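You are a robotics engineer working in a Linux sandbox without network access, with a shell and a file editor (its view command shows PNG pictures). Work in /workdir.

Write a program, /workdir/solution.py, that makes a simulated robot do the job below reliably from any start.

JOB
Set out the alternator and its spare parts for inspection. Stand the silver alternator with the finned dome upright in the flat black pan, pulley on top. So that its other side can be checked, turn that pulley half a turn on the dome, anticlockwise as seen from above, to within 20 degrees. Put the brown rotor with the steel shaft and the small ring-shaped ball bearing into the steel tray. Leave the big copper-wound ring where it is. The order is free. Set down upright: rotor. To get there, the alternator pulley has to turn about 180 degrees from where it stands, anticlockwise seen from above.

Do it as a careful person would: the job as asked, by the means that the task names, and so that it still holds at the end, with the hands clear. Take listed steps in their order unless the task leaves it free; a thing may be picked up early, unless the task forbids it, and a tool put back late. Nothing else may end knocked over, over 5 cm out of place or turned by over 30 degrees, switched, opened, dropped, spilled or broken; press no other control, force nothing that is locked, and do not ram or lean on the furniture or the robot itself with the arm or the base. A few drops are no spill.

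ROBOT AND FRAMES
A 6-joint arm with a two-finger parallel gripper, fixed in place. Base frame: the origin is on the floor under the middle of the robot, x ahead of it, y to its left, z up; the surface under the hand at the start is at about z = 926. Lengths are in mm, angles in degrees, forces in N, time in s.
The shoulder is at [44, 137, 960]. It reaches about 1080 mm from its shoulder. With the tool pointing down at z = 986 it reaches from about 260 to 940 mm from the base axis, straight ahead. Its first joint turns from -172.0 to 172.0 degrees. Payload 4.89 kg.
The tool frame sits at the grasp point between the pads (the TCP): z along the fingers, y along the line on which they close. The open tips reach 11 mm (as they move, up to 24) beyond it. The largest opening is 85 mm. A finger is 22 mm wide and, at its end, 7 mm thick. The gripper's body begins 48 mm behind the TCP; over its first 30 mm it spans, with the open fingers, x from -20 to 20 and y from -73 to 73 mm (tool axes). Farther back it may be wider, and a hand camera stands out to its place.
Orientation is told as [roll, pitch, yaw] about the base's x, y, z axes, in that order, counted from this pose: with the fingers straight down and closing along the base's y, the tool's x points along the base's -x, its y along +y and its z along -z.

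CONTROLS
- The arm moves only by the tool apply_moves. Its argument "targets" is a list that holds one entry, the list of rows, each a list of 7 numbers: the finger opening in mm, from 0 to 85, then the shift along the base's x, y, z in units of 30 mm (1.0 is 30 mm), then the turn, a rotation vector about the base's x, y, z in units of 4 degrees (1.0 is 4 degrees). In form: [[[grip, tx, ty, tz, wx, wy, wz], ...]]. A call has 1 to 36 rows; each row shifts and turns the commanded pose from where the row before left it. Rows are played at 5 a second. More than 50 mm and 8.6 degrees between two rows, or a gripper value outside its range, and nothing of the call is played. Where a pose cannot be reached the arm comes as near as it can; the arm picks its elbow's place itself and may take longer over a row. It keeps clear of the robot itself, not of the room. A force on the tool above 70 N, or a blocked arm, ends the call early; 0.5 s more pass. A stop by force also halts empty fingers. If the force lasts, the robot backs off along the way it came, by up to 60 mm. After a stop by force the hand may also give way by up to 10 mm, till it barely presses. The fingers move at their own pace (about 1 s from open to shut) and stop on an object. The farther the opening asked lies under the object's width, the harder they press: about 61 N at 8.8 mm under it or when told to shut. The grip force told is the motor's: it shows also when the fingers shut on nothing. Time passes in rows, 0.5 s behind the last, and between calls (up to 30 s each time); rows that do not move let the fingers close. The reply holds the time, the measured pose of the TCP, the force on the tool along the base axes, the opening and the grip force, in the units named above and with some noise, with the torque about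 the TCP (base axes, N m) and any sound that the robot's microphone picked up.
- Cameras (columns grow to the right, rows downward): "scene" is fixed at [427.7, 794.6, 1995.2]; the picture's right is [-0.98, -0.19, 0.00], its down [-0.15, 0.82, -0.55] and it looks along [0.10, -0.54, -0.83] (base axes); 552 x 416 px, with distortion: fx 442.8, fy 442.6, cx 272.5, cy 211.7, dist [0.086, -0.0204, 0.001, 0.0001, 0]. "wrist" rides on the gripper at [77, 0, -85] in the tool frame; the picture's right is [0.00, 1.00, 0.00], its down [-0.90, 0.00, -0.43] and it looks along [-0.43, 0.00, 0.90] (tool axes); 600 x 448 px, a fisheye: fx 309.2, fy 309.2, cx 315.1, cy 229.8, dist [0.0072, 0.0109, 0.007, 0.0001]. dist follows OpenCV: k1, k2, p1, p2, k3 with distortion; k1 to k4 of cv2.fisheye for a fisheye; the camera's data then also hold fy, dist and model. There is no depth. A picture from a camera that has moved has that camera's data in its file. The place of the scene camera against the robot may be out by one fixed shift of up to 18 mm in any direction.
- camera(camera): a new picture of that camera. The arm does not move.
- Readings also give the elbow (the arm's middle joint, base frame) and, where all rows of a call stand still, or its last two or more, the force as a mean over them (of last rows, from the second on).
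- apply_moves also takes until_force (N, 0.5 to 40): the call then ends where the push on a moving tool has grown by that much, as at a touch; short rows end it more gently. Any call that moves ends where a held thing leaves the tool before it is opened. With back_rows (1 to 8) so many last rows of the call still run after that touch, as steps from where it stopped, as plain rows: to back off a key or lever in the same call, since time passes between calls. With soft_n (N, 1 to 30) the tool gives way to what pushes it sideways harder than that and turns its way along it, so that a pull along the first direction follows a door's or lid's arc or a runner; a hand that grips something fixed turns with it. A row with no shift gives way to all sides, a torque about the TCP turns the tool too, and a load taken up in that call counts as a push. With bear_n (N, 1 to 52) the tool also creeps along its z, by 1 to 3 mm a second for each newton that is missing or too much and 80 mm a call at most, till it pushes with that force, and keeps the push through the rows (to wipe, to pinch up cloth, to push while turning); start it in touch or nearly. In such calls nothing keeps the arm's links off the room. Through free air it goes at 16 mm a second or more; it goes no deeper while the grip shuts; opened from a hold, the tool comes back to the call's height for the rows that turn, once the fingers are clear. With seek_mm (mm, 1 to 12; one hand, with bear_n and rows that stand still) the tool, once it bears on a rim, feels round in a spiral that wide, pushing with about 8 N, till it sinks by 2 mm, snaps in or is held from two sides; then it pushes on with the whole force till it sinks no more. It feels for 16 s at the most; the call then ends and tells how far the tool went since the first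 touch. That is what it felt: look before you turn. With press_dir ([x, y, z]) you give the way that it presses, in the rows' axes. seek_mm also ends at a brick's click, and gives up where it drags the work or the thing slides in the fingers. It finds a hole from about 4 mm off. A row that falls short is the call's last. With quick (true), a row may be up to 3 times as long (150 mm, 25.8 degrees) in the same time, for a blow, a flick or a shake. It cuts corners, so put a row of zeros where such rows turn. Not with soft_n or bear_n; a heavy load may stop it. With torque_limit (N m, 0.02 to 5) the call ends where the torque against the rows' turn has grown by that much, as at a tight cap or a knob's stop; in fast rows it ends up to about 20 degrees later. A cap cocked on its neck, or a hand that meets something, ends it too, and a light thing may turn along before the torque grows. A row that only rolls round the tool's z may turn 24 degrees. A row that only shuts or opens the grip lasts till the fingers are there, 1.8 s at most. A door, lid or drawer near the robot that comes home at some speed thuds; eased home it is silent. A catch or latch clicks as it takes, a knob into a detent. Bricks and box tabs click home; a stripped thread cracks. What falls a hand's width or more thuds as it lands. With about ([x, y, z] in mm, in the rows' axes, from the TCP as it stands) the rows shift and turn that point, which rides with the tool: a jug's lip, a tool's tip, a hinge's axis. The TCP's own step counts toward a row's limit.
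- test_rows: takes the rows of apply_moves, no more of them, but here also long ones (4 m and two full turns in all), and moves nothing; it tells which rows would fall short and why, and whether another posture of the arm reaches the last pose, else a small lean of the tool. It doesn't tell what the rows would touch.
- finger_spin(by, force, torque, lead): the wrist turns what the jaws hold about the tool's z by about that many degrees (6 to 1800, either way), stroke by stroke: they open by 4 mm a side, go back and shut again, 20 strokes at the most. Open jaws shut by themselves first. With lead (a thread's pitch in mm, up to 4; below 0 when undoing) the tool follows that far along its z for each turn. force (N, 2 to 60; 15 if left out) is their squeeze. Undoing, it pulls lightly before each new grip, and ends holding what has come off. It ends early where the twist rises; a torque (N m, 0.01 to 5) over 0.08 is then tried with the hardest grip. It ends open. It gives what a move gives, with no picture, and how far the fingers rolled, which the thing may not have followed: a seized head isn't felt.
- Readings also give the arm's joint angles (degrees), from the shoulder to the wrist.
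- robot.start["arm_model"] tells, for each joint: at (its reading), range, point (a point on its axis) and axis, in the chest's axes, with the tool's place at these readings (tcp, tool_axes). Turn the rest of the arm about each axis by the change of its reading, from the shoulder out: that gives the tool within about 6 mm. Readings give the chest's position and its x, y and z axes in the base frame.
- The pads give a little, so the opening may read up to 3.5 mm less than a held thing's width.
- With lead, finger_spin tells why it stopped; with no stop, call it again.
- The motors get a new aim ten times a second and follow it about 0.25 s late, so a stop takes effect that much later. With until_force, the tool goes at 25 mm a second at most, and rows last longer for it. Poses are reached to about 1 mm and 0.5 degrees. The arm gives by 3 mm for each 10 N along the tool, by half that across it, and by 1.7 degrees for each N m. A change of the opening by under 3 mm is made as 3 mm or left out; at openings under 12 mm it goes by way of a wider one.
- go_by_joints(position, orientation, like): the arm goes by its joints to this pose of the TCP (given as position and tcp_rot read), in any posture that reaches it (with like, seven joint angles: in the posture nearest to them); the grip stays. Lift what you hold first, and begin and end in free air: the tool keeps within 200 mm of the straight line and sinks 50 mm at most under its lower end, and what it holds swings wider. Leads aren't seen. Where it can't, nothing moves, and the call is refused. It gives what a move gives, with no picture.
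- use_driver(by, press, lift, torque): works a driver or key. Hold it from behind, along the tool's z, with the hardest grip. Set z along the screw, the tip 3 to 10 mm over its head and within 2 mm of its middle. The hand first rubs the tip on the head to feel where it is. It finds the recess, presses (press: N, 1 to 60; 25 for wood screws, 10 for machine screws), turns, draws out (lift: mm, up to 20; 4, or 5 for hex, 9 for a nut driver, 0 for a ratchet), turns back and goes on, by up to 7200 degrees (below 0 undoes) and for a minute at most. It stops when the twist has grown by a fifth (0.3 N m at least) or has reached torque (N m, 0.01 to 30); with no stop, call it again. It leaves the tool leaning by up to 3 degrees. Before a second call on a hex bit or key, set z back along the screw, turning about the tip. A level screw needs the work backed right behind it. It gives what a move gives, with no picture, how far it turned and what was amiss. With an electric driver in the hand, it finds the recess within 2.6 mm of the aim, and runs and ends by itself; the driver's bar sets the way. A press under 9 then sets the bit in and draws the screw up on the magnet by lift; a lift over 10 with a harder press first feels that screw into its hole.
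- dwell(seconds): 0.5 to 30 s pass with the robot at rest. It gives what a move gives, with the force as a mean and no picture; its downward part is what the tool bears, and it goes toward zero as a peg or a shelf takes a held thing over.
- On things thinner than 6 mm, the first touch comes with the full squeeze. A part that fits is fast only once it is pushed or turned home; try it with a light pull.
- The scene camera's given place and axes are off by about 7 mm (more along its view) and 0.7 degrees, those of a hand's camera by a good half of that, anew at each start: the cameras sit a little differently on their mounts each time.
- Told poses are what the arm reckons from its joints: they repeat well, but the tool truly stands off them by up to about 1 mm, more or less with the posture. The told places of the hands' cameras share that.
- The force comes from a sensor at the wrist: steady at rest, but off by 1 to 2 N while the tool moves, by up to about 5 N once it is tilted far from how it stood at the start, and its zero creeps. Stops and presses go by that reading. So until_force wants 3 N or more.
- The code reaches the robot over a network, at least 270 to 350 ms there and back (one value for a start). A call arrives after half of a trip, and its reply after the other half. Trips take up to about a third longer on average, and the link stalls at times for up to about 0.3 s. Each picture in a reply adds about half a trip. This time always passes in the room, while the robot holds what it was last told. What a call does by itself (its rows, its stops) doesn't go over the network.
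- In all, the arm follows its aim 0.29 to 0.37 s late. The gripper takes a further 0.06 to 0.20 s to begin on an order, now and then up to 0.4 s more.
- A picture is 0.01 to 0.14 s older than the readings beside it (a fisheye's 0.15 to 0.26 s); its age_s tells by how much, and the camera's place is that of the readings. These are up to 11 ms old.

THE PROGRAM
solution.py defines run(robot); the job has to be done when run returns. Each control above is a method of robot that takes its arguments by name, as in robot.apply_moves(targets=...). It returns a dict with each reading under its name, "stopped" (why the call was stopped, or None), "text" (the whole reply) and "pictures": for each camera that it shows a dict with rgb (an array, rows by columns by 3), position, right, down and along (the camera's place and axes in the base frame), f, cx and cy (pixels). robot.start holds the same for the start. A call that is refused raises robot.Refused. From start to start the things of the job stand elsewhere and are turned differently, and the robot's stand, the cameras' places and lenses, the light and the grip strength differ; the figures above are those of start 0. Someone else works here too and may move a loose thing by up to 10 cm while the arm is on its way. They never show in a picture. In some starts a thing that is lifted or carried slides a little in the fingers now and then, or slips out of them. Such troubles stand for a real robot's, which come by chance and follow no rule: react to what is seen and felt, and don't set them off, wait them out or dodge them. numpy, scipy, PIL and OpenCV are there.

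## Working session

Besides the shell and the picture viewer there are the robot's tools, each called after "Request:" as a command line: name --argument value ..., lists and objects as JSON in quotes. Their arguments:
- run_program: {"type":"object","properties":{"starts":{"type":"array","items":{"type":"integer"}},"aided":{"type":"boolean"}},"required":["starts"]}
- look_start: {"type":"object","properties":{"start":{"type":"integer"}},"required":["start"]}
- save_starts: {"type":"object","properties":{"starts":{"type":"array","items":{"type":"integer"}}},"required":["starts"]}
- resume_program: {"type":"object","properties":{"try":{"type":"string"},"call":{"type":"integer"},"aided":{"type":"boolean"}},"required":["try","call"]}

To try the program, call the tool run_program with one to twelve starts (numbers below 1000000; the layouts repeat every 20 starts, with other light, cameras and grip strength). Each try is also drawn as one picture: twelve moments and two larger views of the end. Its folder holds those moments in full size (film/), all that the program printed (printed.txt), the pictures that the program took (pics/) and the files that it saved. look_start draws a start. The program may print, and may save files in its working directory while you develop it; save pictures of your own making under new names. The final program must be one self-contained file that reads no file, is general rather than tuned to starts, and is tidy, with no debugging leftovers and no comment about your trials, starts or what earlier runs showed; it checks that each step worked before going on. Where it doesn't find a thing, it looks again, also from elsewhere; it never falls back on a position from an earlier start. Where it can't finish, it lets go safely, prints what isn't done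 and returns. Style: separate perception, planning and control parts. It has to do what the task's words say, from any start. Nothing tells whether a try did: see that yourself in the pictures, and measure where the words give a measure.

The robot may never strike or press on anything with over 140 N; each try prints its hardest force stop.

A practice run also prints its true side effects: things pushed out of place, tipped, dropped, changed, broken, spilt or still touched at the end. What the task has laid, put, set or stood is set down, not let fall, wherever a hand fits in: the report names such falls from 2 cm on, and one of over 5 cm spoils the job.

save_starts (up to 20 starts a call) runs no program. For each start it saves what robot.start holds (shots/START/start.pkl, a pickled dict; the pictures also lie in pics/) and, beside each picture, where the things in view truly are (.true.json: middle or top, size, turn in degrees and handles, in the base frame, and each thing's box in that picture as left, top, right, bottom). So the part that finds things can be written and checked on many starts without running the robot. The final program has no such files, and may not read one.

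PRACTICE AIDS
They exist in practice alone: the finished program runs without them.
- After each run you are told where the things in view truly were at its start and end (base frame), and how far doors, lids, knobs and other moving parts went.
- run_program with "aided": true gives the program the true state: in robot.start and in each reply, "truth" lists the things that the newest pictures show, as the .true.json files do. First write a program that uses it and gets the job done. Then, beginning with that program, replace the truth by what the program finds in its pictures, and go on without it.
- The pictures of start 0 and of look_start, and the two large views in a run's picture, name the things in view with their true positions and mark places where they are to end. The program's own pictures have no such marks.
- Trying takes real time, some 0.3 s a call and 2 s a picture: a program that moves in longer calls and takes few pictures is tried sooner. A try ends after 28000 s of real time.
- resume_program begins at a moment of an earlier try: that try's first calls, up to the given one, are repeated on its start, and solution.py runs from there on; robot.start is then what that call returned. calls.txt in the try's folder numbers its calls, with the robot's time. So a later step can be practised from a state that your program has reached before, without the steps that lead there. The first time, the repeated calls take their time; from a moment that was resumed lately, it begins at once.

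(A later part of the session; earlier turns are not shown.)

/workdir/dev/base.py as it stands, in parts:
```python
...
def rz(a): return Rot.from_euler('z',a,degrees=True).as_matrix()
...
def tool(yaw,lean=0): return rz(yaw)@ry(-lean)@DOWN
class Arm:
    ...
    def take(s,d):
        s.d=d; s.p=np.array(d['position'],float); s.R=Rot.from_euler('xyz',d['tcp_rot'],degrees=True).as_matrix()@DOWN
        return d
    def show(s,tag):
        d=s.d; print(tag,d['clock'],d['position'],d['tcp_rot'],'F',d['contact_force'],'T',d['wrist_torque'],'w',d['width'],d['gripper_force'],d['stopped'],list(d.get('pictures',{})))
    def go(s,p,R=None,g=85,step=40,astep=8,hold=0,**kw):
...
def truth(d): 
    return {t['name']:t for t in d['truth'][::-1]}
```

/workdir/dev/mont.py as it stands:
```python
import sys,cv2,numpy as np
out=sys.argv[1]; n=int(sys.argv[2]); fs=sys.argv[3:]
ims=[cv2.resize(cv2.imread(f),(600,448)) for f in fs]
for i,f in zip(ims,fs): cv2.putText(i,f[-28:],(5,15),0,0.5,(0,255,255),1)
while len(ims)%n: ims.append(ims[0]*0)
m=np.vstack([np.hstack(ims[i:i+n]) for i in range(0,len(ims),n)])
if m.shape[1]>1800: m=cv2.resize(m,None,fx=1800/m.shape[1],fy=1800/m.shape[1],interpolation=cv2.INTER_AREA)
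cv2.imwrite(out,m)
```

View /tmp/a.png

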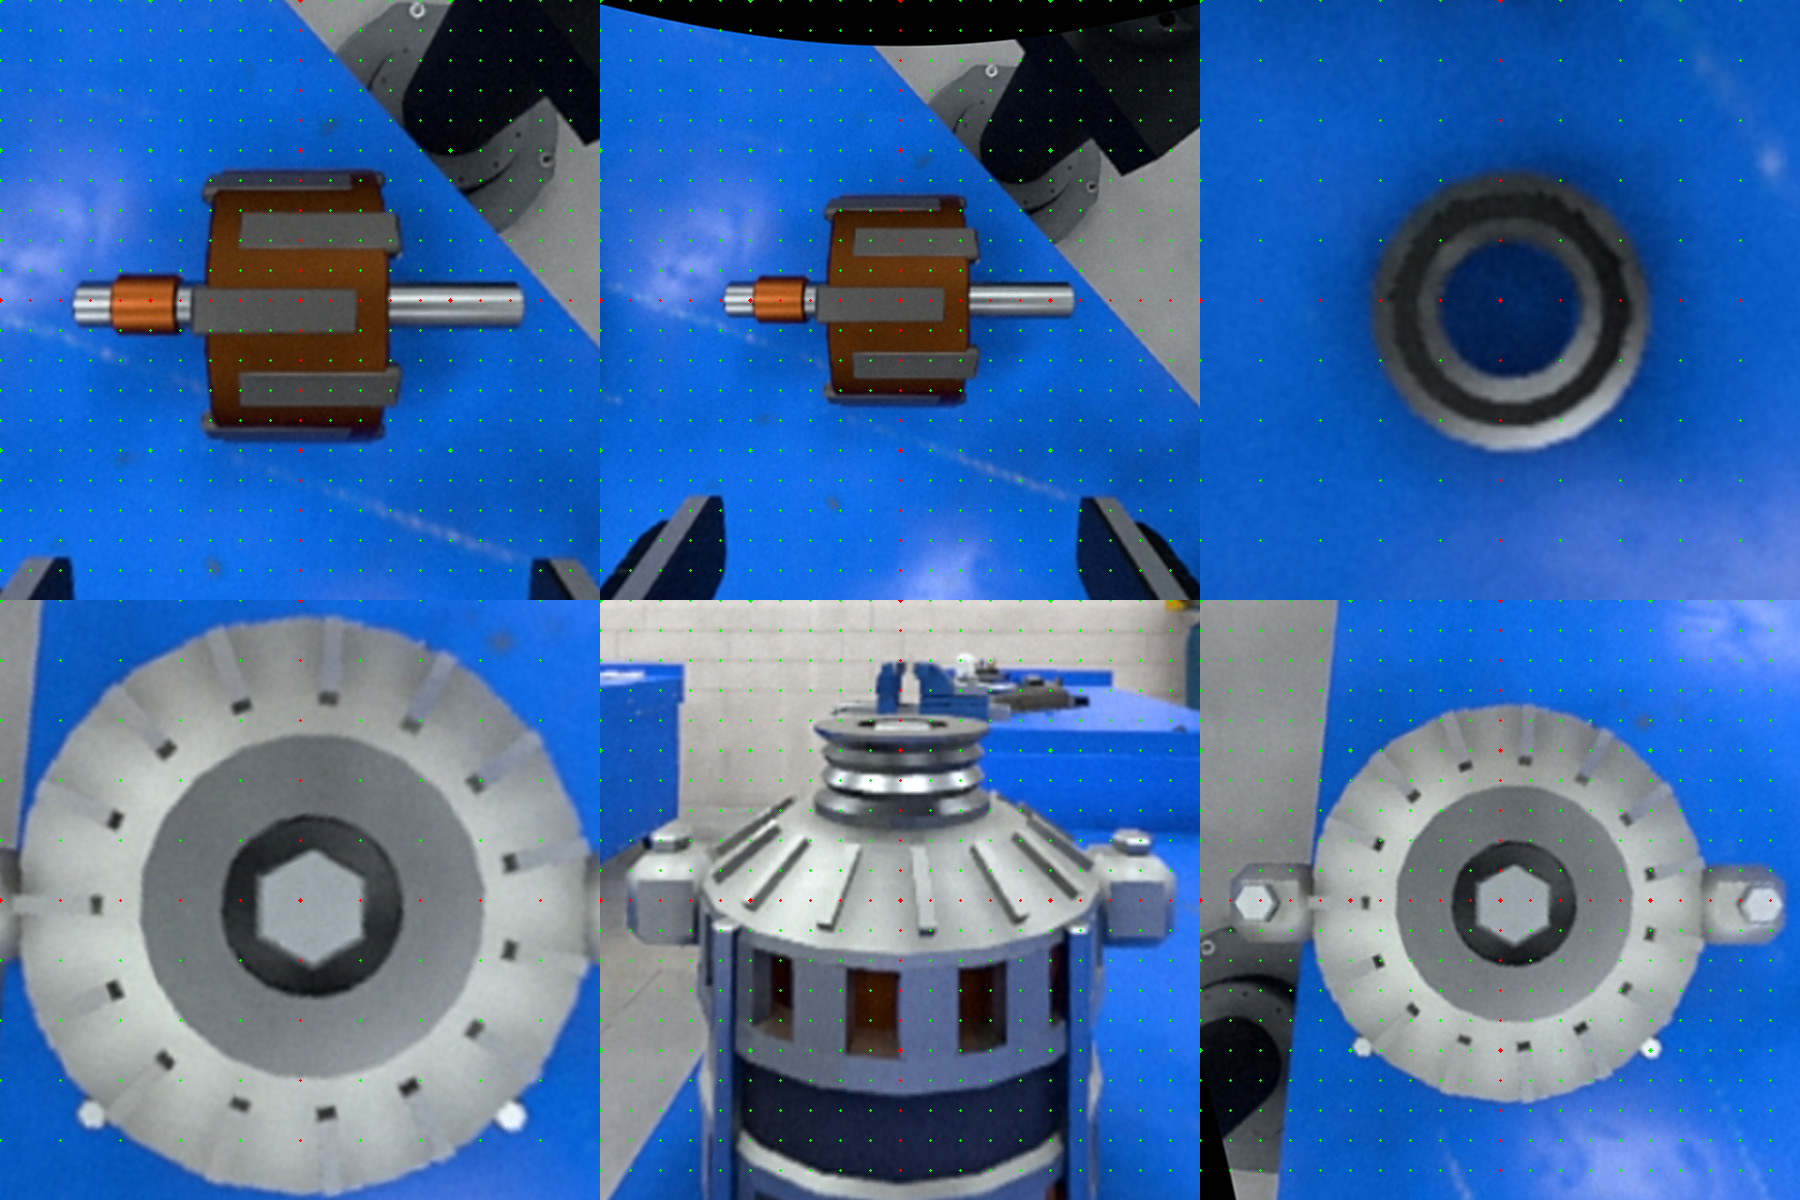

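Request:
run_program --starts '[0]' --aided true

```text
start 0: the program ran to its end; ended at 96 s after 48 calls; force stops 0; side effects: none; picture: runs/003_start0/film.png
truly, at the start (base frame, mm): alternator middle [390.0, 358.0, 990.0], turned -170.0 degrees; drip pan top [912.0, 382.0, 930.0], turned 76.0 degrees; alternator pulley middle [390.0, 358.0, 1069.0], turned to -0.0 degrees (shut 0.0, open 360.0); alternator rotor middle [394.0, 86.0, 970.0], turned 142.0 degrees; tray far top [982.0, -117.0, 930.0], turned -13.0 degrees; ball bearing middle [717.0, -178.0, 933.0], turned -8.0 degrees; stator winding middle [602.0, -51.0, 957.0], turned 94.0 degrees
truly, at the end (base frame, mm): alternator middle [393.0, 360.0, 990.0], turned 133.0 degrees; drip pan top [912.0, 382.0, 930.0], turned 76.0 degrees; alternator pulley middle [393.0, 360.0, 1069.0], turned to 47.2 degrees (shut 0.0, open 360.0); alternator rotor middle [395.0, 87.0, 970.0], turned 142.0 degrees; tray far top [982.0, -117.0, 930.0], turned -13.0 degrees; ball bearing middle [717.0, -178.0, 933.0], turned -8.0 degrees; stator winding middle [602.0, -51.0, 957.0], turned 94.0 degrees; relay middle [721.0, -102.0, 942.0], turned 114.0 degrees
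truly, parts that move: alternator pulley turns from 0 (shut) to 360 (open) degrees: -0 at the start, -0.5 to 47.2 on the way, 47.2 at the end
 130.0, 'tilt': 5, 'foot_top_z': [923.0, 1067.0]}
     {'name': 'alternator pulley', 'centre': [390.0, 360.0, 1074.0], 'now': 21.4}
go [ 390.6  359.6 1081.5] 63.6 [391.0, 359.7, 1084.3] [-1.0, -49.2, 16.0] F [3.3, -2.1, -31.3] T [0.07, 0.44, 0.26] w 58.1 52.1 None []
go [ 391.   359.7 1084.3] 66.9 [391.8, 360.0, 1083.3] [-0.7, -49.2, 45.7] F [0.9, -0.5, -31.4] T [-0.24, 0.33, 0.09] w 58.1 52.8 None []
     {'name': 'alternator', 'centre': [395.0, 363.0, 994.0], 'yaw': 134.0, 'tilt': 3, 'foot_top_z': [926.0, 1062.0]}
     {'name': 'alternator pulley', 'centre': [391.0, 360.0, 1073.0], 'now': 46.6}
go [ 391.8  360.  1083.3] 72.0 [389.4, 358.2, 1080.1] [-0.5, -49.8, 45.4] F [-0.6, -2.9, 2.4] T [0.14, 0.14, 0.22] w 85.1 0.0 None []
go [ 389.4  358.2 1180.1] 73.7 [390.6, 360.3, 1179.0] [-0.4, -49.8, 45.4] F [-0.4, -2.9, 1.9] T [0.12, 0.11, 0.23] w 85.1 0.0 None []
     {'name': 'alternator', 'centre': [393.0, 360.0, 990.0], 'yaw': 133.0, 'tilt': 0, 'foot_top_z': [926.0, 1054.0]}
     {'name': 'alternator pulley', 'centre': [393.0, 360.0, 1069.0], 'now': 47.2}
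go [ 394.   86. 1170.] 76.8 [393.8, 86.0, 1170.2] [0.2, -0.2, 52.0] F [-0.3, -0.8, -0.1] T [0.12, -0.02, 0.02] w 85.1 0.1 None []
go [ 394.   86. 1007.] 80.4 [393.8, 85.1, 1007.6] [-0.2, 0.4, 52.0] F [0.0, -0.8, 0.1] T [0.15, -0.01, 0.05] w 85.1 0.1 None []
go [ 393.8   85.1 1007.6] 83.8 [393.7, 85.6, 1007.7] [-0.1, 0.4, 52.0] F [-4.4, 0.6, 1.7] T [-0.01, -0.01, -0.03] w 50.0 59.7 None []
     {'name': 'alternator rotor', 'centre': [394.0, 86.0, 970.0], 'yaw': 142.0, 'tilt': 0, 'foot_top_z': [926.0, 1015.0]}
go [ 393.7   85.6 1037.7] 87.2 [394.2, 86.0, 1037.4] [-0.1, 0.4, 52.0] F [0.8, 0.3, -16.6] T [-0.04, 0.13, 0.01] w 50.0 58.8 None []
     {'name': 'alternator rotor', 'centre': [395.0, 87.0, 1000.0], 'yaw': 142.0, 'tilt': 0, 'foot_top_z': [956.0, 1045.0]}
go [394.2  86.  997.4] 90.6 [394.1, 86.1, 1007.7] [-0.1, 0.4, 52.0] F [0.5, 0.1, -16.0] T [0.03, 0.02, 0.02] w 50.0 59.6 stopped in row 10: the force on the tool changed by as much as was asked; the commanded pose now lies on the row's line, as far along as the tool got []
go [ 394.1   86.1 1007.7] 93.2 [394.1, 86.0, 1007.6] [-0.1, 0.4, 52.0] F [-0.2, -1.1, -0.6] T [0.18, -0.02, 0.01] w 85.1 0.0 None []
go [ 394.1   86.  1107.6] 94.8 [394.0, 86.0, 1107.6] [-0.2, 0.4, 52.0] F [0.3, -0.4, -1.2] T [0.06, 0.03, 0.0] w 85.1 0.0 None []
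     {'name': 'alternator rotor', 'centre': [395.0, 87.0, 970.0], 'yaw': 142.0, 'tilt': 0, 'foot_top_z': [926.0, 1015.0]}
```

```bash
cd /workdir/runs/003_start0; grep -v "^chest\|^elbow\|^joint\|^clock\|^width\|^gripper_f\|^tcp_rot\|^position" printed.txt | cut -c1-260 | head -75; python3 /workdir/dev/mont.py /tmp/a.png 4 $(ls pics/*wrist.png | sed -n '2,3p;8,12p;15p')
```

```text
go [ 390.  358. 1169.] 2.1 [389.9, 358.5, 1169.2] [0.0, 0.3, 44.8] F [-0.2, 0.2, 0.0] T [-0.01, -0.03, 0.02] w 85.1 0.0 None []
go [ 390.  358. 1069.] 4.9 [390.5, 357.8, 1068.6] [-0.1, -0.1, 45.2] F [0.0, -0.7, 0.7] T [0.13, -0.01, 0.03] w 85.1 0.1 None []
go [ 390.  358. 1069.] 6.6 [389.3, 357.6, 1068.7] [-0.1, -0.1, 45.2] F [-0.2, -0.7, 0.6] T [0.14, -0.03, 0.02] w 85.1 0.0 None []
go [ 389.3  357.6 1068.7] 9.8 [390.3, 356.9, 1073.1] [0.0, 0.0, 45.4] F [4.1, -6.6, 7.1] T [1.14, 1.33, 0.31] w 59.6 59.1 None []
     {'name': 'alternator', 'centre': [390.0, 358.0, 990.0], 'yaw': -170.0, 'tilt': 0, 'foot_top_z': [926.0, 1054.0]}
     {'name': 'alternator pulley', 'centre': [390.0, 358.0, 1069.0], 'now': -0.5}
go [ 390.3  356.9 1103.1] 13.2 [389.9, 358.3, 1098.4] [-0.1, -0.1, 45.2] F [0.2, -0.2, -45.5] T [0.03, 0.07, 0.01] w 59.6 58.5 None []
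     {'name': 'alternator', 'centre': [390.0, 359.0, 1015.0], 'yaw': -171.0, 'tilt': 0, 'foot_top_z': [951.0, 1080.0]}
     {'name': 'alternator pulley', 'centre': [390.0, 359.0, 1095.0], 'now': 0.3}
contact_force: [0.2, -0.2, -45.5]
mean force: [-0.26, -0.17, -44.73]
wrist_torque: [0.03, 0.07, 0.01]
go [ 389.9  358.3 1098.4] 15.5 [389.9, 358.3, 1098.5] [-0.1, -0.1, 45.2] F [0.2, 0.0, -45.8] T [0.02, 0.06, 0.0] w 59.6 57.9 None []
go [ 389.9  358.3 1098.5] 19.2 [390.2, 358.1, 1098.5] [-0.1, 0.1, 15.2] F [-0.5, 0.0, -45.5] T [0.0, -0.07, 0.0] w 59.6 58.8 None []
     {'name': 'alternator', 'centre': [390.0, 359.0, 1015.0], 'yaw': 159.0, 'tilt': 0, 'foot_top_z': [951.0, 1080.0]}
     {'name': 'alternator pulley', 'centre': [390.0, 359.0, 1095.0], 'now': 0.1}
go [ 390.2  358.1 1058.5] 22.5 [389.6, 358.1, 1073.3] [0.0, 0.0, 15.2] F [-0.1, 0.8, -44.2] T [-0.06, -0.07, 0.01] w 59.6 58.3 stopped in row 10: the force on the tool changed by as much as was asked; the commanded pose now lies on the row's line, as far along
contact_force: [-0.1, 0.8, -44.2]
wrist_torque: [-0.06, -0.07, 0.01]
stopped in row 10: the force on the tool changed by as much as was asked; the commanded pose now lies on the row's line, as far along as the tool got
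dwell 23.9 [389.8, 358.2, 1073.4] [-0.1, 0.0, 15.2] F [0.2, 0.8, -44.8] T [-0.11, 0.05, 0.01] w 59.6 58.6 None []
     {'name': 'alternator', 'centre': [390.0, 359.0, 990.0], 'yaw': 159.0, 'tilt': 0, 'foot_top_z': [926.0, 1054.0]}
     {'name': 'alternator pulley', 'centre': [390.0, 359.0, 1069.0], 'now': 0.3}
go [ 389.8  358.2 1070.4] 26.2 [390.2, 357.3, 1073.3] [0.0, 0.0, 15.2] F [0.0, -1.1, -35.3] T [0.3, 0.06, 0.0] w 59.6 58.6 None []
go [ 390.2  357.3 1073.3] 29.3 [390.1, 358.2, 1074.3] [0.0, 0.1, 45.0] F [-0.9, -2.9, -30.9] T [0.47, 0.31, 0.03] w 59.6 58.4 None []
     {'name': 'alternator', 'centre': [390.0, 359.0, 990.0], 'yaw': 160.0, 'tilt': 0, 'foot_top_z': [926.0, 1054.0]}
     {'name': 'alternator pulley', 'centre': [390.0, 359.0, 1069.0], 'now': 28.5}
go [ 390.1  358.2 1074.3] 33.2 [389.9, 358.0, 1075.2] [0.0, 0.1, 45.0] F [0.4, -0.8, 0.7] T [0.12, 0.05, 0.02] w 84.7 0.1 None []
go [ 389.9  358.  1175.2] 34.8 [389.6, 357.6, 1170.7] [0.0, 0.1, 45.0] F [-0.2, -0.8, 0.2] T [0.11, -0.01, 0.01] w 84.7 0.0 None []
     {'name': 'alternator', 'centre': [390.0, 360.0, 990.0], 'yaw': 159.0, 'tilt': 0, 'foot_top_z': [926.0, 1054.0]}
     {'name': 'alternator pulley', 'centre': [390.0, 360.0, 1069.0], 'now': 27.6}
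go [ 390.  360. 1169.] 37.8 [389.8, 359.9, 1168.9] [0.2, -50.2, 44.8] F [-0.9, -2.9, 1.8] T [0.16, 0.06, 0.21] w 84.7 0.0 None []
go [ 390.  360. 1069.] 40.6 [389.8, 359.8, 1069.2] [0.3, -50.2, 44.8] F [-0.2, -1.8, 3.2] T [-0.08, 0.22, 0.17] w 84.7 0.0 None []
go [ 390.  360. 1069.] 42.2 [390.5, 360.0, 1068.4] [-0.4, -49.9, 45.3] F [-1.2, -2.7, 3.1] T [0.03, 0.11, 0.17] w 84.7 0.1 None []
go [ 390.5  360.  1068.4] 46.2 [389.9, 358.5, 1074.6] [0.1, -50.5, 45.1] F [-1.5, -5.5, 15.8] T [0.3, 0.37, 0.18] w 58.8 58.7 None []
     {'name': 'alternator', 'centre': [390.0, 360.0, 990.0], 'yaw': 159.0, 'tilt': 0, 'foot_top_z': [926.0, 1054.0]}
     {'name': 'alternator pulley', 'centre': [390.0, 360.0, 1069.0], 'now': 26.1}
go [ 389.9  358.5 1104.6] 49.8 [390.2, 360.2, 1095.1] [-0.3, -48.9, 45.4] F [-0.4, -2.7, -43.1] T [-0.04, 0.28, 0.19] w 58.1 53.0 None []
     {'name': 'alternator', 'centre': [395.0, 366.0, 1006.0], 'yaw': 160.0, 'tilt': 6, 'foot_top_z': [932.0, 1080.0]}
     {'name': 'alternator pulley', 'centre': [389.0, 360.0, 1085.0], 'now': 21.2}
contact_force: [-0.4, -2.7, -43.1]
mean force: [-0.95, -2.65, -42.97]
wrist_torque: [-0.04, 0.28, 0.19]
go [ 390.2  360.2 1095.1] 53.2 [390.5, 359.9, 1098.2] [-0.3, -48.9, 45.4] F [-1.0, -2.0, -42.8] T [-0.21, 0.31, 0.08] w 58.1 53.2 None []
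go [ 390.5  359.9 1098.2] 57.0 [390.7, 360.2, 1099.2] [-0.5, -49.2, 15.8] F [0.0, -2.2, -42.8] T [0.11, 0.54, 0.25] w 58.1 52.9 None []
     {'name': 'alternator', 'centre': [398.0, 363.0, 1010.0], 'yaw': 130.0, 'tilt': 6, 'foot_top_z': [936.0, 1084.0]}
     {'name': 'alternator pulley', 'centre': [390.0, 361.0, 1089.0], 'now': 21.4}
go [ 390.7  360.2 1059.2] 59.7 [390.6, 359.6, 1084.5] [-1.0, -49.0, 16.0] F [0.6, -2.4, -37.9] T [0.14, 0.36, 0.25] w 58.1 52.6 stopped in row 6: the force on the tool changed by as much as was asked; the commanded pose now lies on the row's line, as far along
contact_force: [0.6, -2.4, -37.9]
wrist_torque: [0.14, 0.36, 0.25]
stopped in row 6: the force on the tool changed by as much as was asked; the commanded pose now lies on the row's line, as far along as the tool got
dwell 61.1 [390.6, 359.6, 1084.5] [-1.0, -49.0, 16.1] F [0.8, -2.5, -38.0] T [0.14, 0.36, 0.27] w 58.1 52.8 None []
     {'name': 'alternator', 'centre': [396.0, 361.0, 995.0], 'yaw': 130.0, 'tilt': 5, 'foot_top_z': [923.0, 1067.0]}
     {'name': 'alternator pulley', 'centre': [390.0, 360.0, 1074.0], 'now': 21.4}
go [ 390.6  359.6 1081.5] 63.6 [391.0, 359.7, 1084.3] [-1.0, -49.2, 16.0] F [3.3, -2.1, -31.3] T [0.07, 0.44, 0.26] w 58.1 52.1 None []
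go [ 391.   359.7 1084.3] 66.9 [391.8, 360.0, 1083.3] [-0.7, -49.2, 45.7] F [0.9, -0.5, -31.4] T [-0.24, 0.33, 0.09] w 58.1 52.8 None []
     {'name': 'alternator', 'centre': [395.0, 363.0, 994.0], 'yaw': 134.0, 'tilt': 3, 'foot_top_z': [926.0, 1062.0]}
     {'name': 'alternator pulley', 'centre': [391.0, 360.0, 1073.0], 'now': 46.6}
go [ 391.8  360.  1083.3] 72.0 [389.4, 358.2, 1080.1] [-0.5, -49.8, 45.4] F [-0.6, -2.9, 2.4] T [0.14, 0.14, 0.22] w 85.1 0.0 None []
go [ 389.4  358.2 1180.1] 73.7 [390.6, 360.3, 1179.0] [-0.4, -49.8, 45.4] F [-0.4, -2.9, 1.9] T [0.12, 0.11, 0.23] w 85.1 0.0 None []
     {'name': 'alternator', 'centre': [393.0, 360.0, 990.0], 'yaw': 133.0, 'tilt': 0, 'foot_top_z': [926.0, 1054.0]}
     {'name': 'alternator pulley', 'centre': [393.0, 360.0, 1069.0], 'now': 47.2}
go [ 394.   86. 1170.] 76.8 [393.8, 86.0, 1170.2] [0.2, -0.2, 52.0] F [-0.3, -0.8, -0.1] T [0.12, -0.02, 0.02] w 85.1 0.1 None []
go [ 394.   86. 1007.] 80.4 [393.8, 85.1, 1007.6] [-0.2, 0.4, 52.0] F [0.0, -0.8, 0.1] T [0.15, -0.01, 0.05] w 85.1 0.1 None []
go [ 393.8   85.1 1007.6] 83.8 [393.7, 85.6, 1007.7] [-0.1, 0.4, 52.0] F [-4.4, 0.6, 1.7] T [-0.01, -0.01, -0.03] w 50.0 59.7 None []
     {'name': 'alternator rotor', 'centre': [394.0, 86.0, 970.0], 'yaw': 142.0, 'tilt': 0, 'foot_top_z': [926.0, 1015.0]}
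go [ 393.7   85.6 1037.7] 87.2 [394.2, 86.0, 1037.4] [-0.1, 0.4, 52.0] F [0.8, 0.3, -16.6] T [-0.04, 0.13, 0.01] w 50.0 58.8 None []
     {'name': 'alternator rotor', 'centre': [395.0, 87.0, 1000.0], 'yaw': 142.0, 'tilt': 0, 'foot_top_z': [956.0, 1045.0]}
go [394.2  86.  997.4] 90.6 [394.1, 86.1, 1007.7] [-0.1, 0.4, 52.0] F [0.5, 0.1, -16.0] T [0.03, 0.02, 0.02] w 50.0 59.6 stopped in row 10: the force on the tool changed by as much as was asked; the commanded pose now lies on the row's line, as far along as th
go [ 394.1   86.1 1007.7] 93.2 [394.1, 86.0, 1007.6] [-0.1, 0.4, 52.0] F [-0.2, -1.1, -0.6] T [0.18, -0.02, 0.01] w 85.1 0.0 None []
go [ 394.1   86.  1107.6] 94.8 [394.0, 86.0, 1107.6] [-0.2, 0.4, 52.0] F [0.3, -0.4, -1.2] T [0.06, 0.03, 0.0] w 85.1 0.0 None []
     {'name': 'alternator rotor', 'centre': [395.0, 87.0, 970.0], 'yaw': 142.0, 'tilt': 0, 'foot_top_z': [926.0, 1015.0]}
```

View /tmp/a.png

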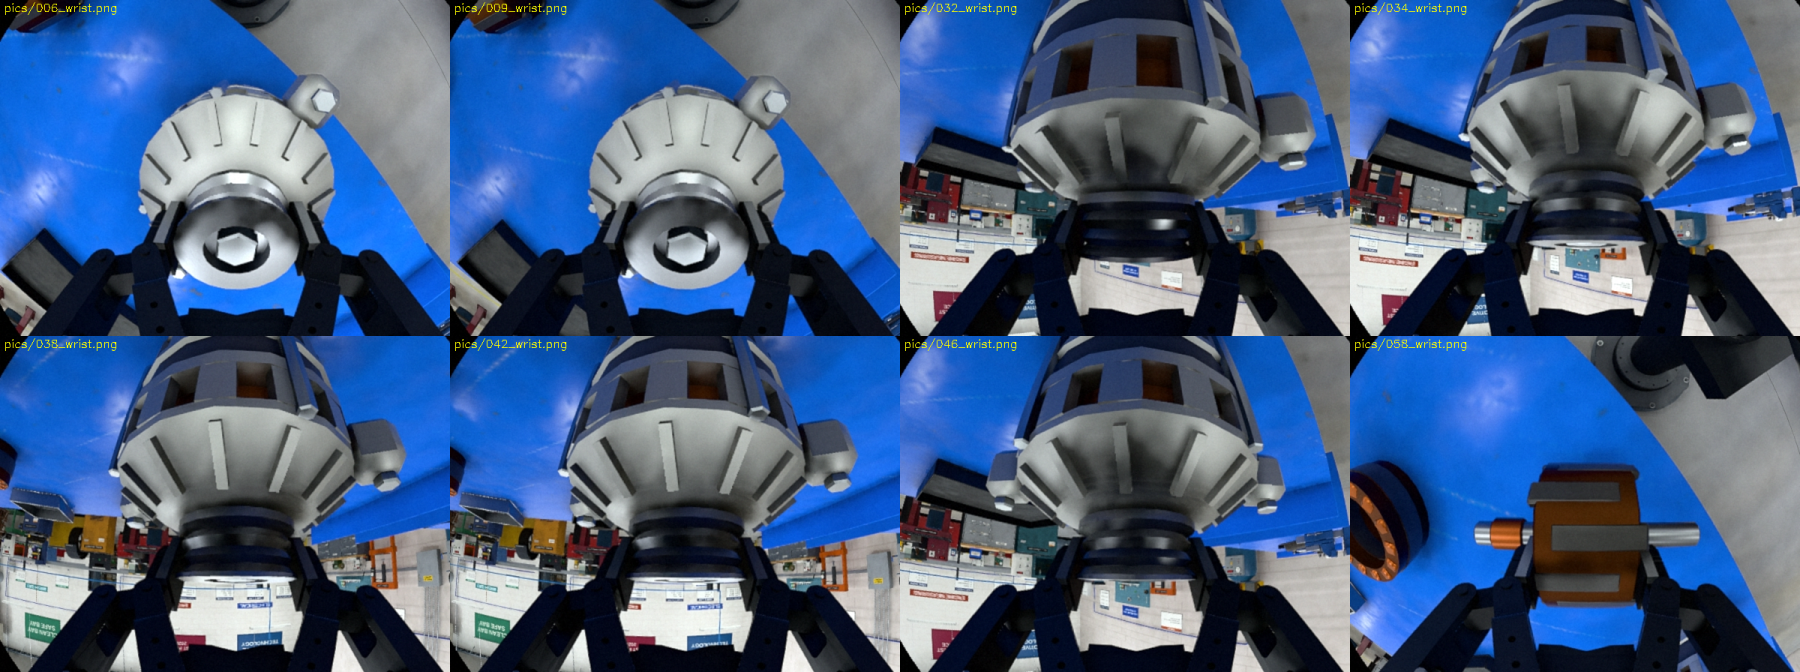

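```bash
cd /workdir
cat > dev/kin0.py <<'E'
class Kin:
    def __init__(s,start):
        m=start['arm_model']; pt=np.array(m['point']); ax=np.array(m['axis'])
        s.base=pt[0]+start['chest position']; v=ax[1]
        flat=lambda d: np.linalg.norm(d-(d@v)*v)
        s.a2=flat(pt[3]-pt[1]); s.a3=flat(pt[4]-pt[3]); s.side=(pt[5]-pt[0])@v
        s.d5=abs((pt[6]-pt[5])@ax[5]); s.L=(np.array(m['tcp'])-pt[5])@ax[6]
    def ik(s,P,R):
        z=R[...,2]; W=P-s.L*z-s.base
        q1=np.arctan2(W[...,1],W[...,0])-np.arcsin(s.side/np.hypot(W[...,0],W[...,1]))
        u=np.stack([np.cos(q1),np.sin(q1),0*q1],-1); v=np.stack([-np.sin(q1),np.cos(q1),0*q1],-1)
        e=np.cross(z,v); e/=np.linalg.norm(e,axis=-1,keepdims=True)
        w=W-s.d5*e; r=(w*u).sum(-1); h=w[...,2]
        c=(r*r+h*h-s.a2**2-s.a3**2)/(2*s.a2*s.a3); q3=np.arccos(np.clip(c,-1,1))
        q2=np.arctan2(r,h)-np.arctan2(s.a3*np.sin(q3),s.a2+s.a3*np.cos(q3))
        q4=q2+q3+np.arctan2(e[...,2],(e*u).sum(-1)); q5=np.arccos((z*v).sum(-1))
        q6=np.arctan2((R[...,1]*e).sum(-1),-(R[...,0]*e).sum(-1))
        return np.degrees(np.stack([q1,q2,q3,q4,q5,q6],-1))
E
cat dev/base.py dev/kin0.py > solution.py; cat >> solution.py <<'E'
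import sys
def run(robot):
    sys.stdout=open('log.txt','w',buffering=1)
    a=Arm(robot); K=Kin(robot.start); print(vars(K))
    T=truth(robot.start)
    def tr(*names):
        t=truth(a.d); A=t['alternator']; P=t['alternator pulley']
        print('      alt',A['centre'],'yaw',A['yaw'],'tilt',A['tilt'],'now',P['now'],'pulley-tcp',np.array(P['centre'])-a.p,'ikerr',K.ik(a.p,a.R)-np.delete(a.d['joint angles'],2))
    al=np.array(T['alternator pulley']['centre']); up=np.array([0,0,1.])
    for lean,dz,fw in ((0,6,0),(-25,7,0),(-45,7,0),(-45,7,-5)):
        R=tool(-110,lean); out=rz(70)[:,0]
        g=al+up*dz+out*fw
        a.go(g+up*80,R); a.go(g,R,step=15,hold=2)
        a.go(a.p,g=0,hold=3); tr()
        a.go(a.p+up*30,g=0,step=5,hold=3); tr()
        a.take(robot.dwell(seconds=10)); a.show('dwell'); tr()
        a.go(a.p-up*45,g=0,step=4,until_force=30);tr()
        if lean==0:
            a.go(a.p-up*10,g=0,step=4,hold=2);tr()
            a.go(a.p,rz(90)@a.R,g=0,astep=6,hold=2); tr()
            a.go(a.p,rz(90)@a.R,g=0,astep=6,hold=2,soft_n=3); tr()
        a.go(a.p,g=85); a.go(a.p+up*80); tr()
        al=np.array(truth(a.d)['alternator pulley']['centre'])
E
```

```text
(no output)
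```

Request:
run_program --starts '[20,42,65]' --aided true

```text
start 20: the program ran to its end; ended at 125 s after 35 calls; force stops 0; side effects: none; picture: runs/004_start20/film.png
truly, at the start (base frame, mm): alternator middle [390.0, 358.0, 990.0], turned -170.0 degrees; drip pan top [912.0, 382.0, 930.0], turned 76.0 degrees; alternator pulley middle [390.0, 358.0, 1069.0], turned to -0.0 degrees (shut 0.0, open 360.0); alternator rotor middle [394.0, 86.0, 970.0], turned 142.0 degrees; tray far top [982.0, -117.0, 930.0], turned -13.0 degrees; ball bearing middle [717.0, -178.0, 933.0], turned -8.0 degrees; stator winding middle [602.0, -51.0, 957.0], turned 94.0 degrees
truly, at the end (base frame, mm): alternator middle [390.0, 356.0, 990.0], turned -170.0 degrees; drip pan top [912.0, 382.0, 930.0], turned 76.0 degrees; alternator pulley middle [390.0, 356.0, 1069.0], turned to 181.0 degrees (shut 0.0, open 360.0); alternator rotor middle [394.0, 86.0, 970.0], turned 142.0 degrees; tray far top [982.0, -117.0, 930.0], turned -13.0 degrees; ball bearing middle [717.0, -178.0, 933.0], turned -8.0 degrees
truly, parts that move: alternator pulley turns from 0 (shut) to 360 (open) degrees: -0 at the start, -0.2 to 182 on the way, 181 at the end

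start 42: the program ran to its end; ended at 122 s after 35 calls; force stops 0; side effects: none; picture: runs/004_start42/film.png
truly, at the start (base frame, mm): alternator middle [417.0, 383.0, 991.0], turned 21.0 degrees; drip pan top [887.0, 227.0, 931.0], turned -177.0 degrees; alternator pulley middle [417.0, 383.0, 1071.0], turned to -0.0 degrees (shut 0.0, open 360.0); alternator rotor middle [497.0, 5.0, 972.0], turned -22.0 degrees; tray far top [914.0, -168.0, 931.0], turned 119.0 degrees; ball bearing middle [602.0, -316.0, 934.0], turned -114.0 degrees; stator winding middle [571.0, -201.0, 958.0], turned 89.0 degrees; relay middle [685.0, -263.0, 943.0], turned 109.0 degrees
truly, at the end (base frame, mm): alternator middle [417.0, 382.0, 991.0], turned 21.0 degrees; drip pan top [887.0, 227.0, 931.0], turned -177.0 degrees; alternator pulley middle [417.0, 382.0, 1071.0], turned to 184.4 degrees (shut 0.0, open 360.0); alternator rotor middle [497.0, 5.0, 972.0], turned -22.0 degrees; tray far top [914.0, -168.0, 931.0], turned 119.0 degrees; ball bearing middle [602.0, -316.0, 934.0], turned -114.0 degrees
truly, parts that move: alternator pulley turns from 0 (shut) to 360 (open) degrees: -0 at the start, -0 to 184.5 on the way, 184.4 at the end

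start 65: the program ran to its end; ended at 124 s after 35 calls; force stops 0; side effects: none; picture: runs/004_start65/film.png
truly, at the start (base frame, mm): alternator middle [441.0, 318.0, 991.0], turned -171.0 degrees; drip pan top [924.0, 133.0, 931.0], turned 156.0 degrees; alternator pulley middle [441.0, 318.0, 1071.0], turned to -0.0 degrees (shut 0.0, open 360.0); alternator rotor middle [471.0, 72.0, 972.0], turned -25.0 degrees; tray far top [815.0, -379.0, 931.0], turned -23.0 degrees; ball bearing middle [611.0, -391.0, 934.0], turned -86.0 degrees; stator winding middle [523.0, -229.0, 958.0], turned 86.0 degrees
truly, at the end (base frame, mm): alternator middle [440.0, 318.0, 991.0], turned -172.0 degrees; drip pan top [924.0, 133.0, 931.0], turned 156.0 degrees; alternator pulley middle [440.0, 318.0, 1071.0], turned to 180.9 degrees (shut 0.0, open 360.0); alternator rotor middle [471.0, 72.0, 972.0], turned -25.0 degrees; tray far top [815.0, -379.0, 931.0], turned -23.0 degrees; ball bearing middle [611.0, -391.0, 934.0], turned -86.0 degrees
truly, parts that move: alternator pulley turns from 0 (shut) to 360 (open) degrees: -0 at the start, -0 to 180.9 on the way, 180.9 at the end
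```

```bash
cd /workdir/runs; sed 's/^go \[[^]]*\]//; s/ikerr.*//' 004_start20/log.txt | cut -c1-150 | sed -n '1p;4,18p;21,27p;47,60p'; grep -o "ikerr.*" 004_start20/log.txt | tail -2; for s in 42 65; do grep -A1 dwell 004_start$s/log.txt | grep -v "^--"| sed 's/ikerr.*//' | cut -c1-150; done
```

```text
{'base': array([ 60.1,  -0.2, 960.1]), 'a2': np.float64(424.9843642051159), 'a3': np.float64(391.9571551255517), 'side': np.float64(134.04369), 'd5': 
 9.0 [390.3, 358.4, 1075.0] [-0.2, 0.1, -110.3] F [-2.2, 0.0, 0.6] T [-0.11, -0.23, 0.0] w 60.0 46.7 None []
      alt [390.0, 358.0, 990.0] yaw -170.0 tilt 0 now -0.1 pulley-tcp [-0.3 -0.4 -6. ] 
 11.8 [390.1, 358.6, 1104.2] [-0.3, 0.0, -110.3] F [-0.3, 0.4, -45.0] T [-0.06, -0.03, -0.01] w 60.0 45.4 None []
      alt [390.0, 358.0, 1019.0] yaw -170.0 tilt 0 now -0.2 pulley-tcp [-0.1 -0.6 -6.2] 
dwell 22.8 [390.1, 358.6, 1104.2] [-0.3, 0.0, -110.3] F [0.0, 0.1, -44.8] T [-0.01, 0.01, 0.0] w 60.0 45.3 None []
      alt [390.0, 358.0, 1019.0] yaw -170.0 tilt 0 now -0.2 pulley-tcp [-0.1 -0.6 -6.2] 
 26.1 [390.2, 358.6, 1075.4] [-0.2, 0.0, -110.3] F [0.3, 0.5, -41.7] T [-0.05, -0.06, 0.0] w 60.0 46.0 stopped in row 12: the force on the tool change
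      alt [390.0, 358.0, 990.0] yaw -170.0 tilt 0 now 0.0 pulley-tcp [-0.2 -0.6 -6.4] 
 28.3 [390.5, 358.6, 1075.9] [-0.2, 0.2, -110.3] F [-3.4, -0.4, -15.6] T [-0.28, -1.11, -0.01] w 60.0 46.1 None []
      alt [390.0, 358.0, 990.0] yaw -171.0 tilt 0 now 0.5 pulley-tcp [-0.5 -0.6 -6.9] 
 32.7 [389.8, 358.3, 1077.6] [-0.3, 0.3, -20.1] F [-1.9, 0.1, 1.6] T [-1.39, 0.63, -0.02] w 60.0 46.4 None []
      alt [390.0, 358.0, 990.0] yaw -171.0 tilt 0 now 90.7 pulley-tcp [ 0.2 -0.3 -8.6] 
 37.1 [389.4, 355.7, 1077.4] [0.6, -9.1, 70.3] F [-4.1, -2.8, -0.4] T [-0.21, 0.2, -0.02] w 60.0 46.9 None []
      alt [390.0, 358.0, 990.0] yaw -171.0 tilt 0 now 182.0 pulley-tcp [ 0.6  2.3 -8.4] 
 40.3 [387.8, 353.2, 1077.5] [0.5, -8.7, 70.3] F [0.1, -0.7, 0.5] T [0.08, 0.03, 0.01] w 85.3 0.1 None []
 46.3 [389.6, 357.3, 1152.7] [-13.2, 19.2, -159.8] F [-0.3, -1.2, 0.5] T [0.12, 0.0, -0.02] w 85.3 0.0 None []
 47.6 [388.9, 357.9, 1151.7] [-13.2, 19.2, -159.3] F [-0.5, -1.9, 0.9] T [0.18, -0.01, 0.0] w 85.3 0.0 None []
 50.4 [388.9, 357.8, 1151.8] [-13.2, 19.2, -159.3] F [-0.4, -1.3, 0.6] T [0.13, -0.02, -0.02] w 0.0 37.6 None []
      alt [390.0, 356.0, 990.0] yaw -170.0 tilt 0 now 181.0 pulley-tcp [  1.1  -1.8 -82.8] 
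 53.3 [389.5, 358.1, 1181.7] [-13.2, 19.2, -159.3] F [-0.3, -1.7, 0.2] T [0.19, -0.01, 0.0] w 0.0 37.6 None []
      alt [390.0, 356.0, 990.0] yaw -170.0 tilt 0 now 181.0 pulley-tcp [   0.5   -2.1 -112.7] 
dwell 64.3 [389.5, 358.1, 1181.7] [-13.2, 19.2, -159.3] F [-0.5, -1.6, 0.2] T [0.18, -0.05, -0.02] w 0.0 37.8 None []
 99.3 [387.6, 361.2, 1277.4] [-13.1, 19.9, -159.2] F [-0.7, -1.7, 0.6] T [0.18, -0.05, 0.0] w 85.3 0.2 None []
 100.5 [387.9, 362.4, 1274.5] [-12.7, 20.6, -158.6] F [-0.4, -1.7, 1.1] T [0.15, 0.0, 0.02] w 85.3 0.1 None []
 103.6 [387.8, 362.4, 1274.4] [-12.8, 20.6, -158.6] F [-0.6, -1.7, 1.3] T [0.15, -0.01, 0.01] w 0.0 37.5 None []
      alt [390.0, 356.0, 990.0] yaw -170.0 tilt 0 now 181.0 pulley-tcp [   2.2   -6.4 -205.4] 
 106.4 [387.1, 361.9, 1304.6] [-12.8, 20.6, -158.6] F [-0.9, -1.6, 0.8] T [0.15, -0.08, -0.03] w 0.0 37.9 None []
      alt [390.0, 356.0, 990.0] yaw -170.0 tilt 0 now 181.0 pulley-tcp [   2.9   -5.9 -235.6] 
dwell 117.3 [387.1, 361.9, 1304.6] [-12.8, 20.6, -158.6] F [-0.7, -1.5, 1.1] T [0.14, -0.04, -0.02] w 0.0 37.7 None []
      alt [390.0, 356.0, 990.0] yaw -170.0 tilt 0 now 181.0 pulley-tcp [   2.9   -5.9 -235.6] 
 120.7 [387.5, 362.2, 1259.5] [-12.8, 20.6, -158.6] F [-0.7, -1.9, 0.8] T [0.17, -0.05, 0.02] w 0.0 37.6 None []
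      alt [390.0, 356.0, 990.0] yaw -170.0 tilt 0 now 181.0 pulley-tcp [   2.5   -6.2 -190.5] 
 123.1 [387.2, 362.0, 1258.9] [-12.8, 20.6, -158.6] F [-0.8, -1.8, 1.2] T [0.15, -0.05, 0.01] w 85.3 0.0 None []
 124.4 [387.4, 362.1, 1339.4] [-12.7, 20.6, -158.6] F [-0.8, -1.4, 0.3] T [0.14, -0.08, -0.03] w 85.3 0.1 None []
      alt [390.0, 356.0, 990.0] yaw -170.0 tilt 0 now 181.0 pulley-tcp [   2.6   -6.1 -270.4] 
ikerr [ 0.  -0.  -0.   0.  -0.1 -0. ]
ikerr [ 0.1 -0.   0.   0.1  0.1  0. ]
dwell 23.1 [417.2, 382.4, 1107.2] [0.3, -0.1, -110.4] F [1.2, -0.4, -44.9] T [0.11, 0.18, -0.01] w 58.3 44.8 None []
      alt [417.0, 382.0, 1021.0] yaw 21.0 tilt 0 now 1.0 pulley-tcp [-0.2 -0.4 -7.2] 
dwell 64.0 [415.3, 383.8, 1185.5] [-7.9, 22.8, -155.7] F [1.7, -1.4, 0.9] T [0.15, 0.24, 0.11] w 0.0 37.8 None []
      alt [417.0, 382.0, 991.0] yaw 21.0 tilt 0 now 184.4 pulley-tcp [   1.7   -1.8 -114.5] 
dwell 89.6 [414.5, 385.3, 1247.2] [-7.7, 23.5, -155.2] F [1.4, -1.8, 0.9] T [0.22, 0.22, 0.12] w 0.0 36.0 None []
      alt [417.0, 382.0, 991.0] yaw 21.0 tilt 0 now 184.4 pulley-tcp [   2.5   -3.3 -176.2] 
dwell 114.9 [412.9, 387.2, 1307.8] [-7.7, 24.1, -155.1] F [1.2, 0.0, 0.0] T [-0.01, 0.15, 0.05] w 0.0 38.4 None []
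      alt [417.0, 382.0, 991.0] yaw 21.0 tilt 0 now 184.4 pulley-tcp [   4.1   -5.2 -236.8] 
dwell 22.8 [441.3, 318.2, 1106.8] [-0.1, 0.0, -110.0] F [0.4, 0.2, -45.3] T [-0.09, 0.07, -0.01] w 60.1 61.4 None []
      alt [442.0, 319.0, 1021.0] yaw -171.0 tilt 0 now 0.0 pulley-tcp [ 0.7  0.8 -6.8] 
dwell 64.1 [439.2, 320.5, 1183.7] [-6.6, 22.5, -162.8] F [-0.8, 0.7, -0.4] T [-0.07, -0.13, -0.07] w 0.0 46.3 None []
      alt [440.0, 318.0, 991.0] yaw -172.0 tilt 0 now 180.9 pulley-tcp [   0.8   -2.5 -112.7] 
dwell 90.6 [438.4, 322.8, 1245.8] [-6.6, 22.7, -162.3] F [-0.8, 0.1, -0.6] T [0.02, -0.15, -0.06] w 0.0 48.2 None []
      alt [440.0, 318.0, 991.0] yaw -172.0 tilt 0 now 180.9 pulley-tcp [   1.6   -4.8 -174.8] 
dwell 116.8 [437.6, 324.7, 1307.3] [-6.5, 23.3, -162.3] F [-1.0, 0.4, -0.7] T [-0.01, -0.18, -0.08] w 0.0 49.3 None []
      alt [440.0, 318.0, 991.0] yaw -172.0 tilt 0 now 180.9 pulley-tcp [   2.4   -6.7 -236.3] 
```

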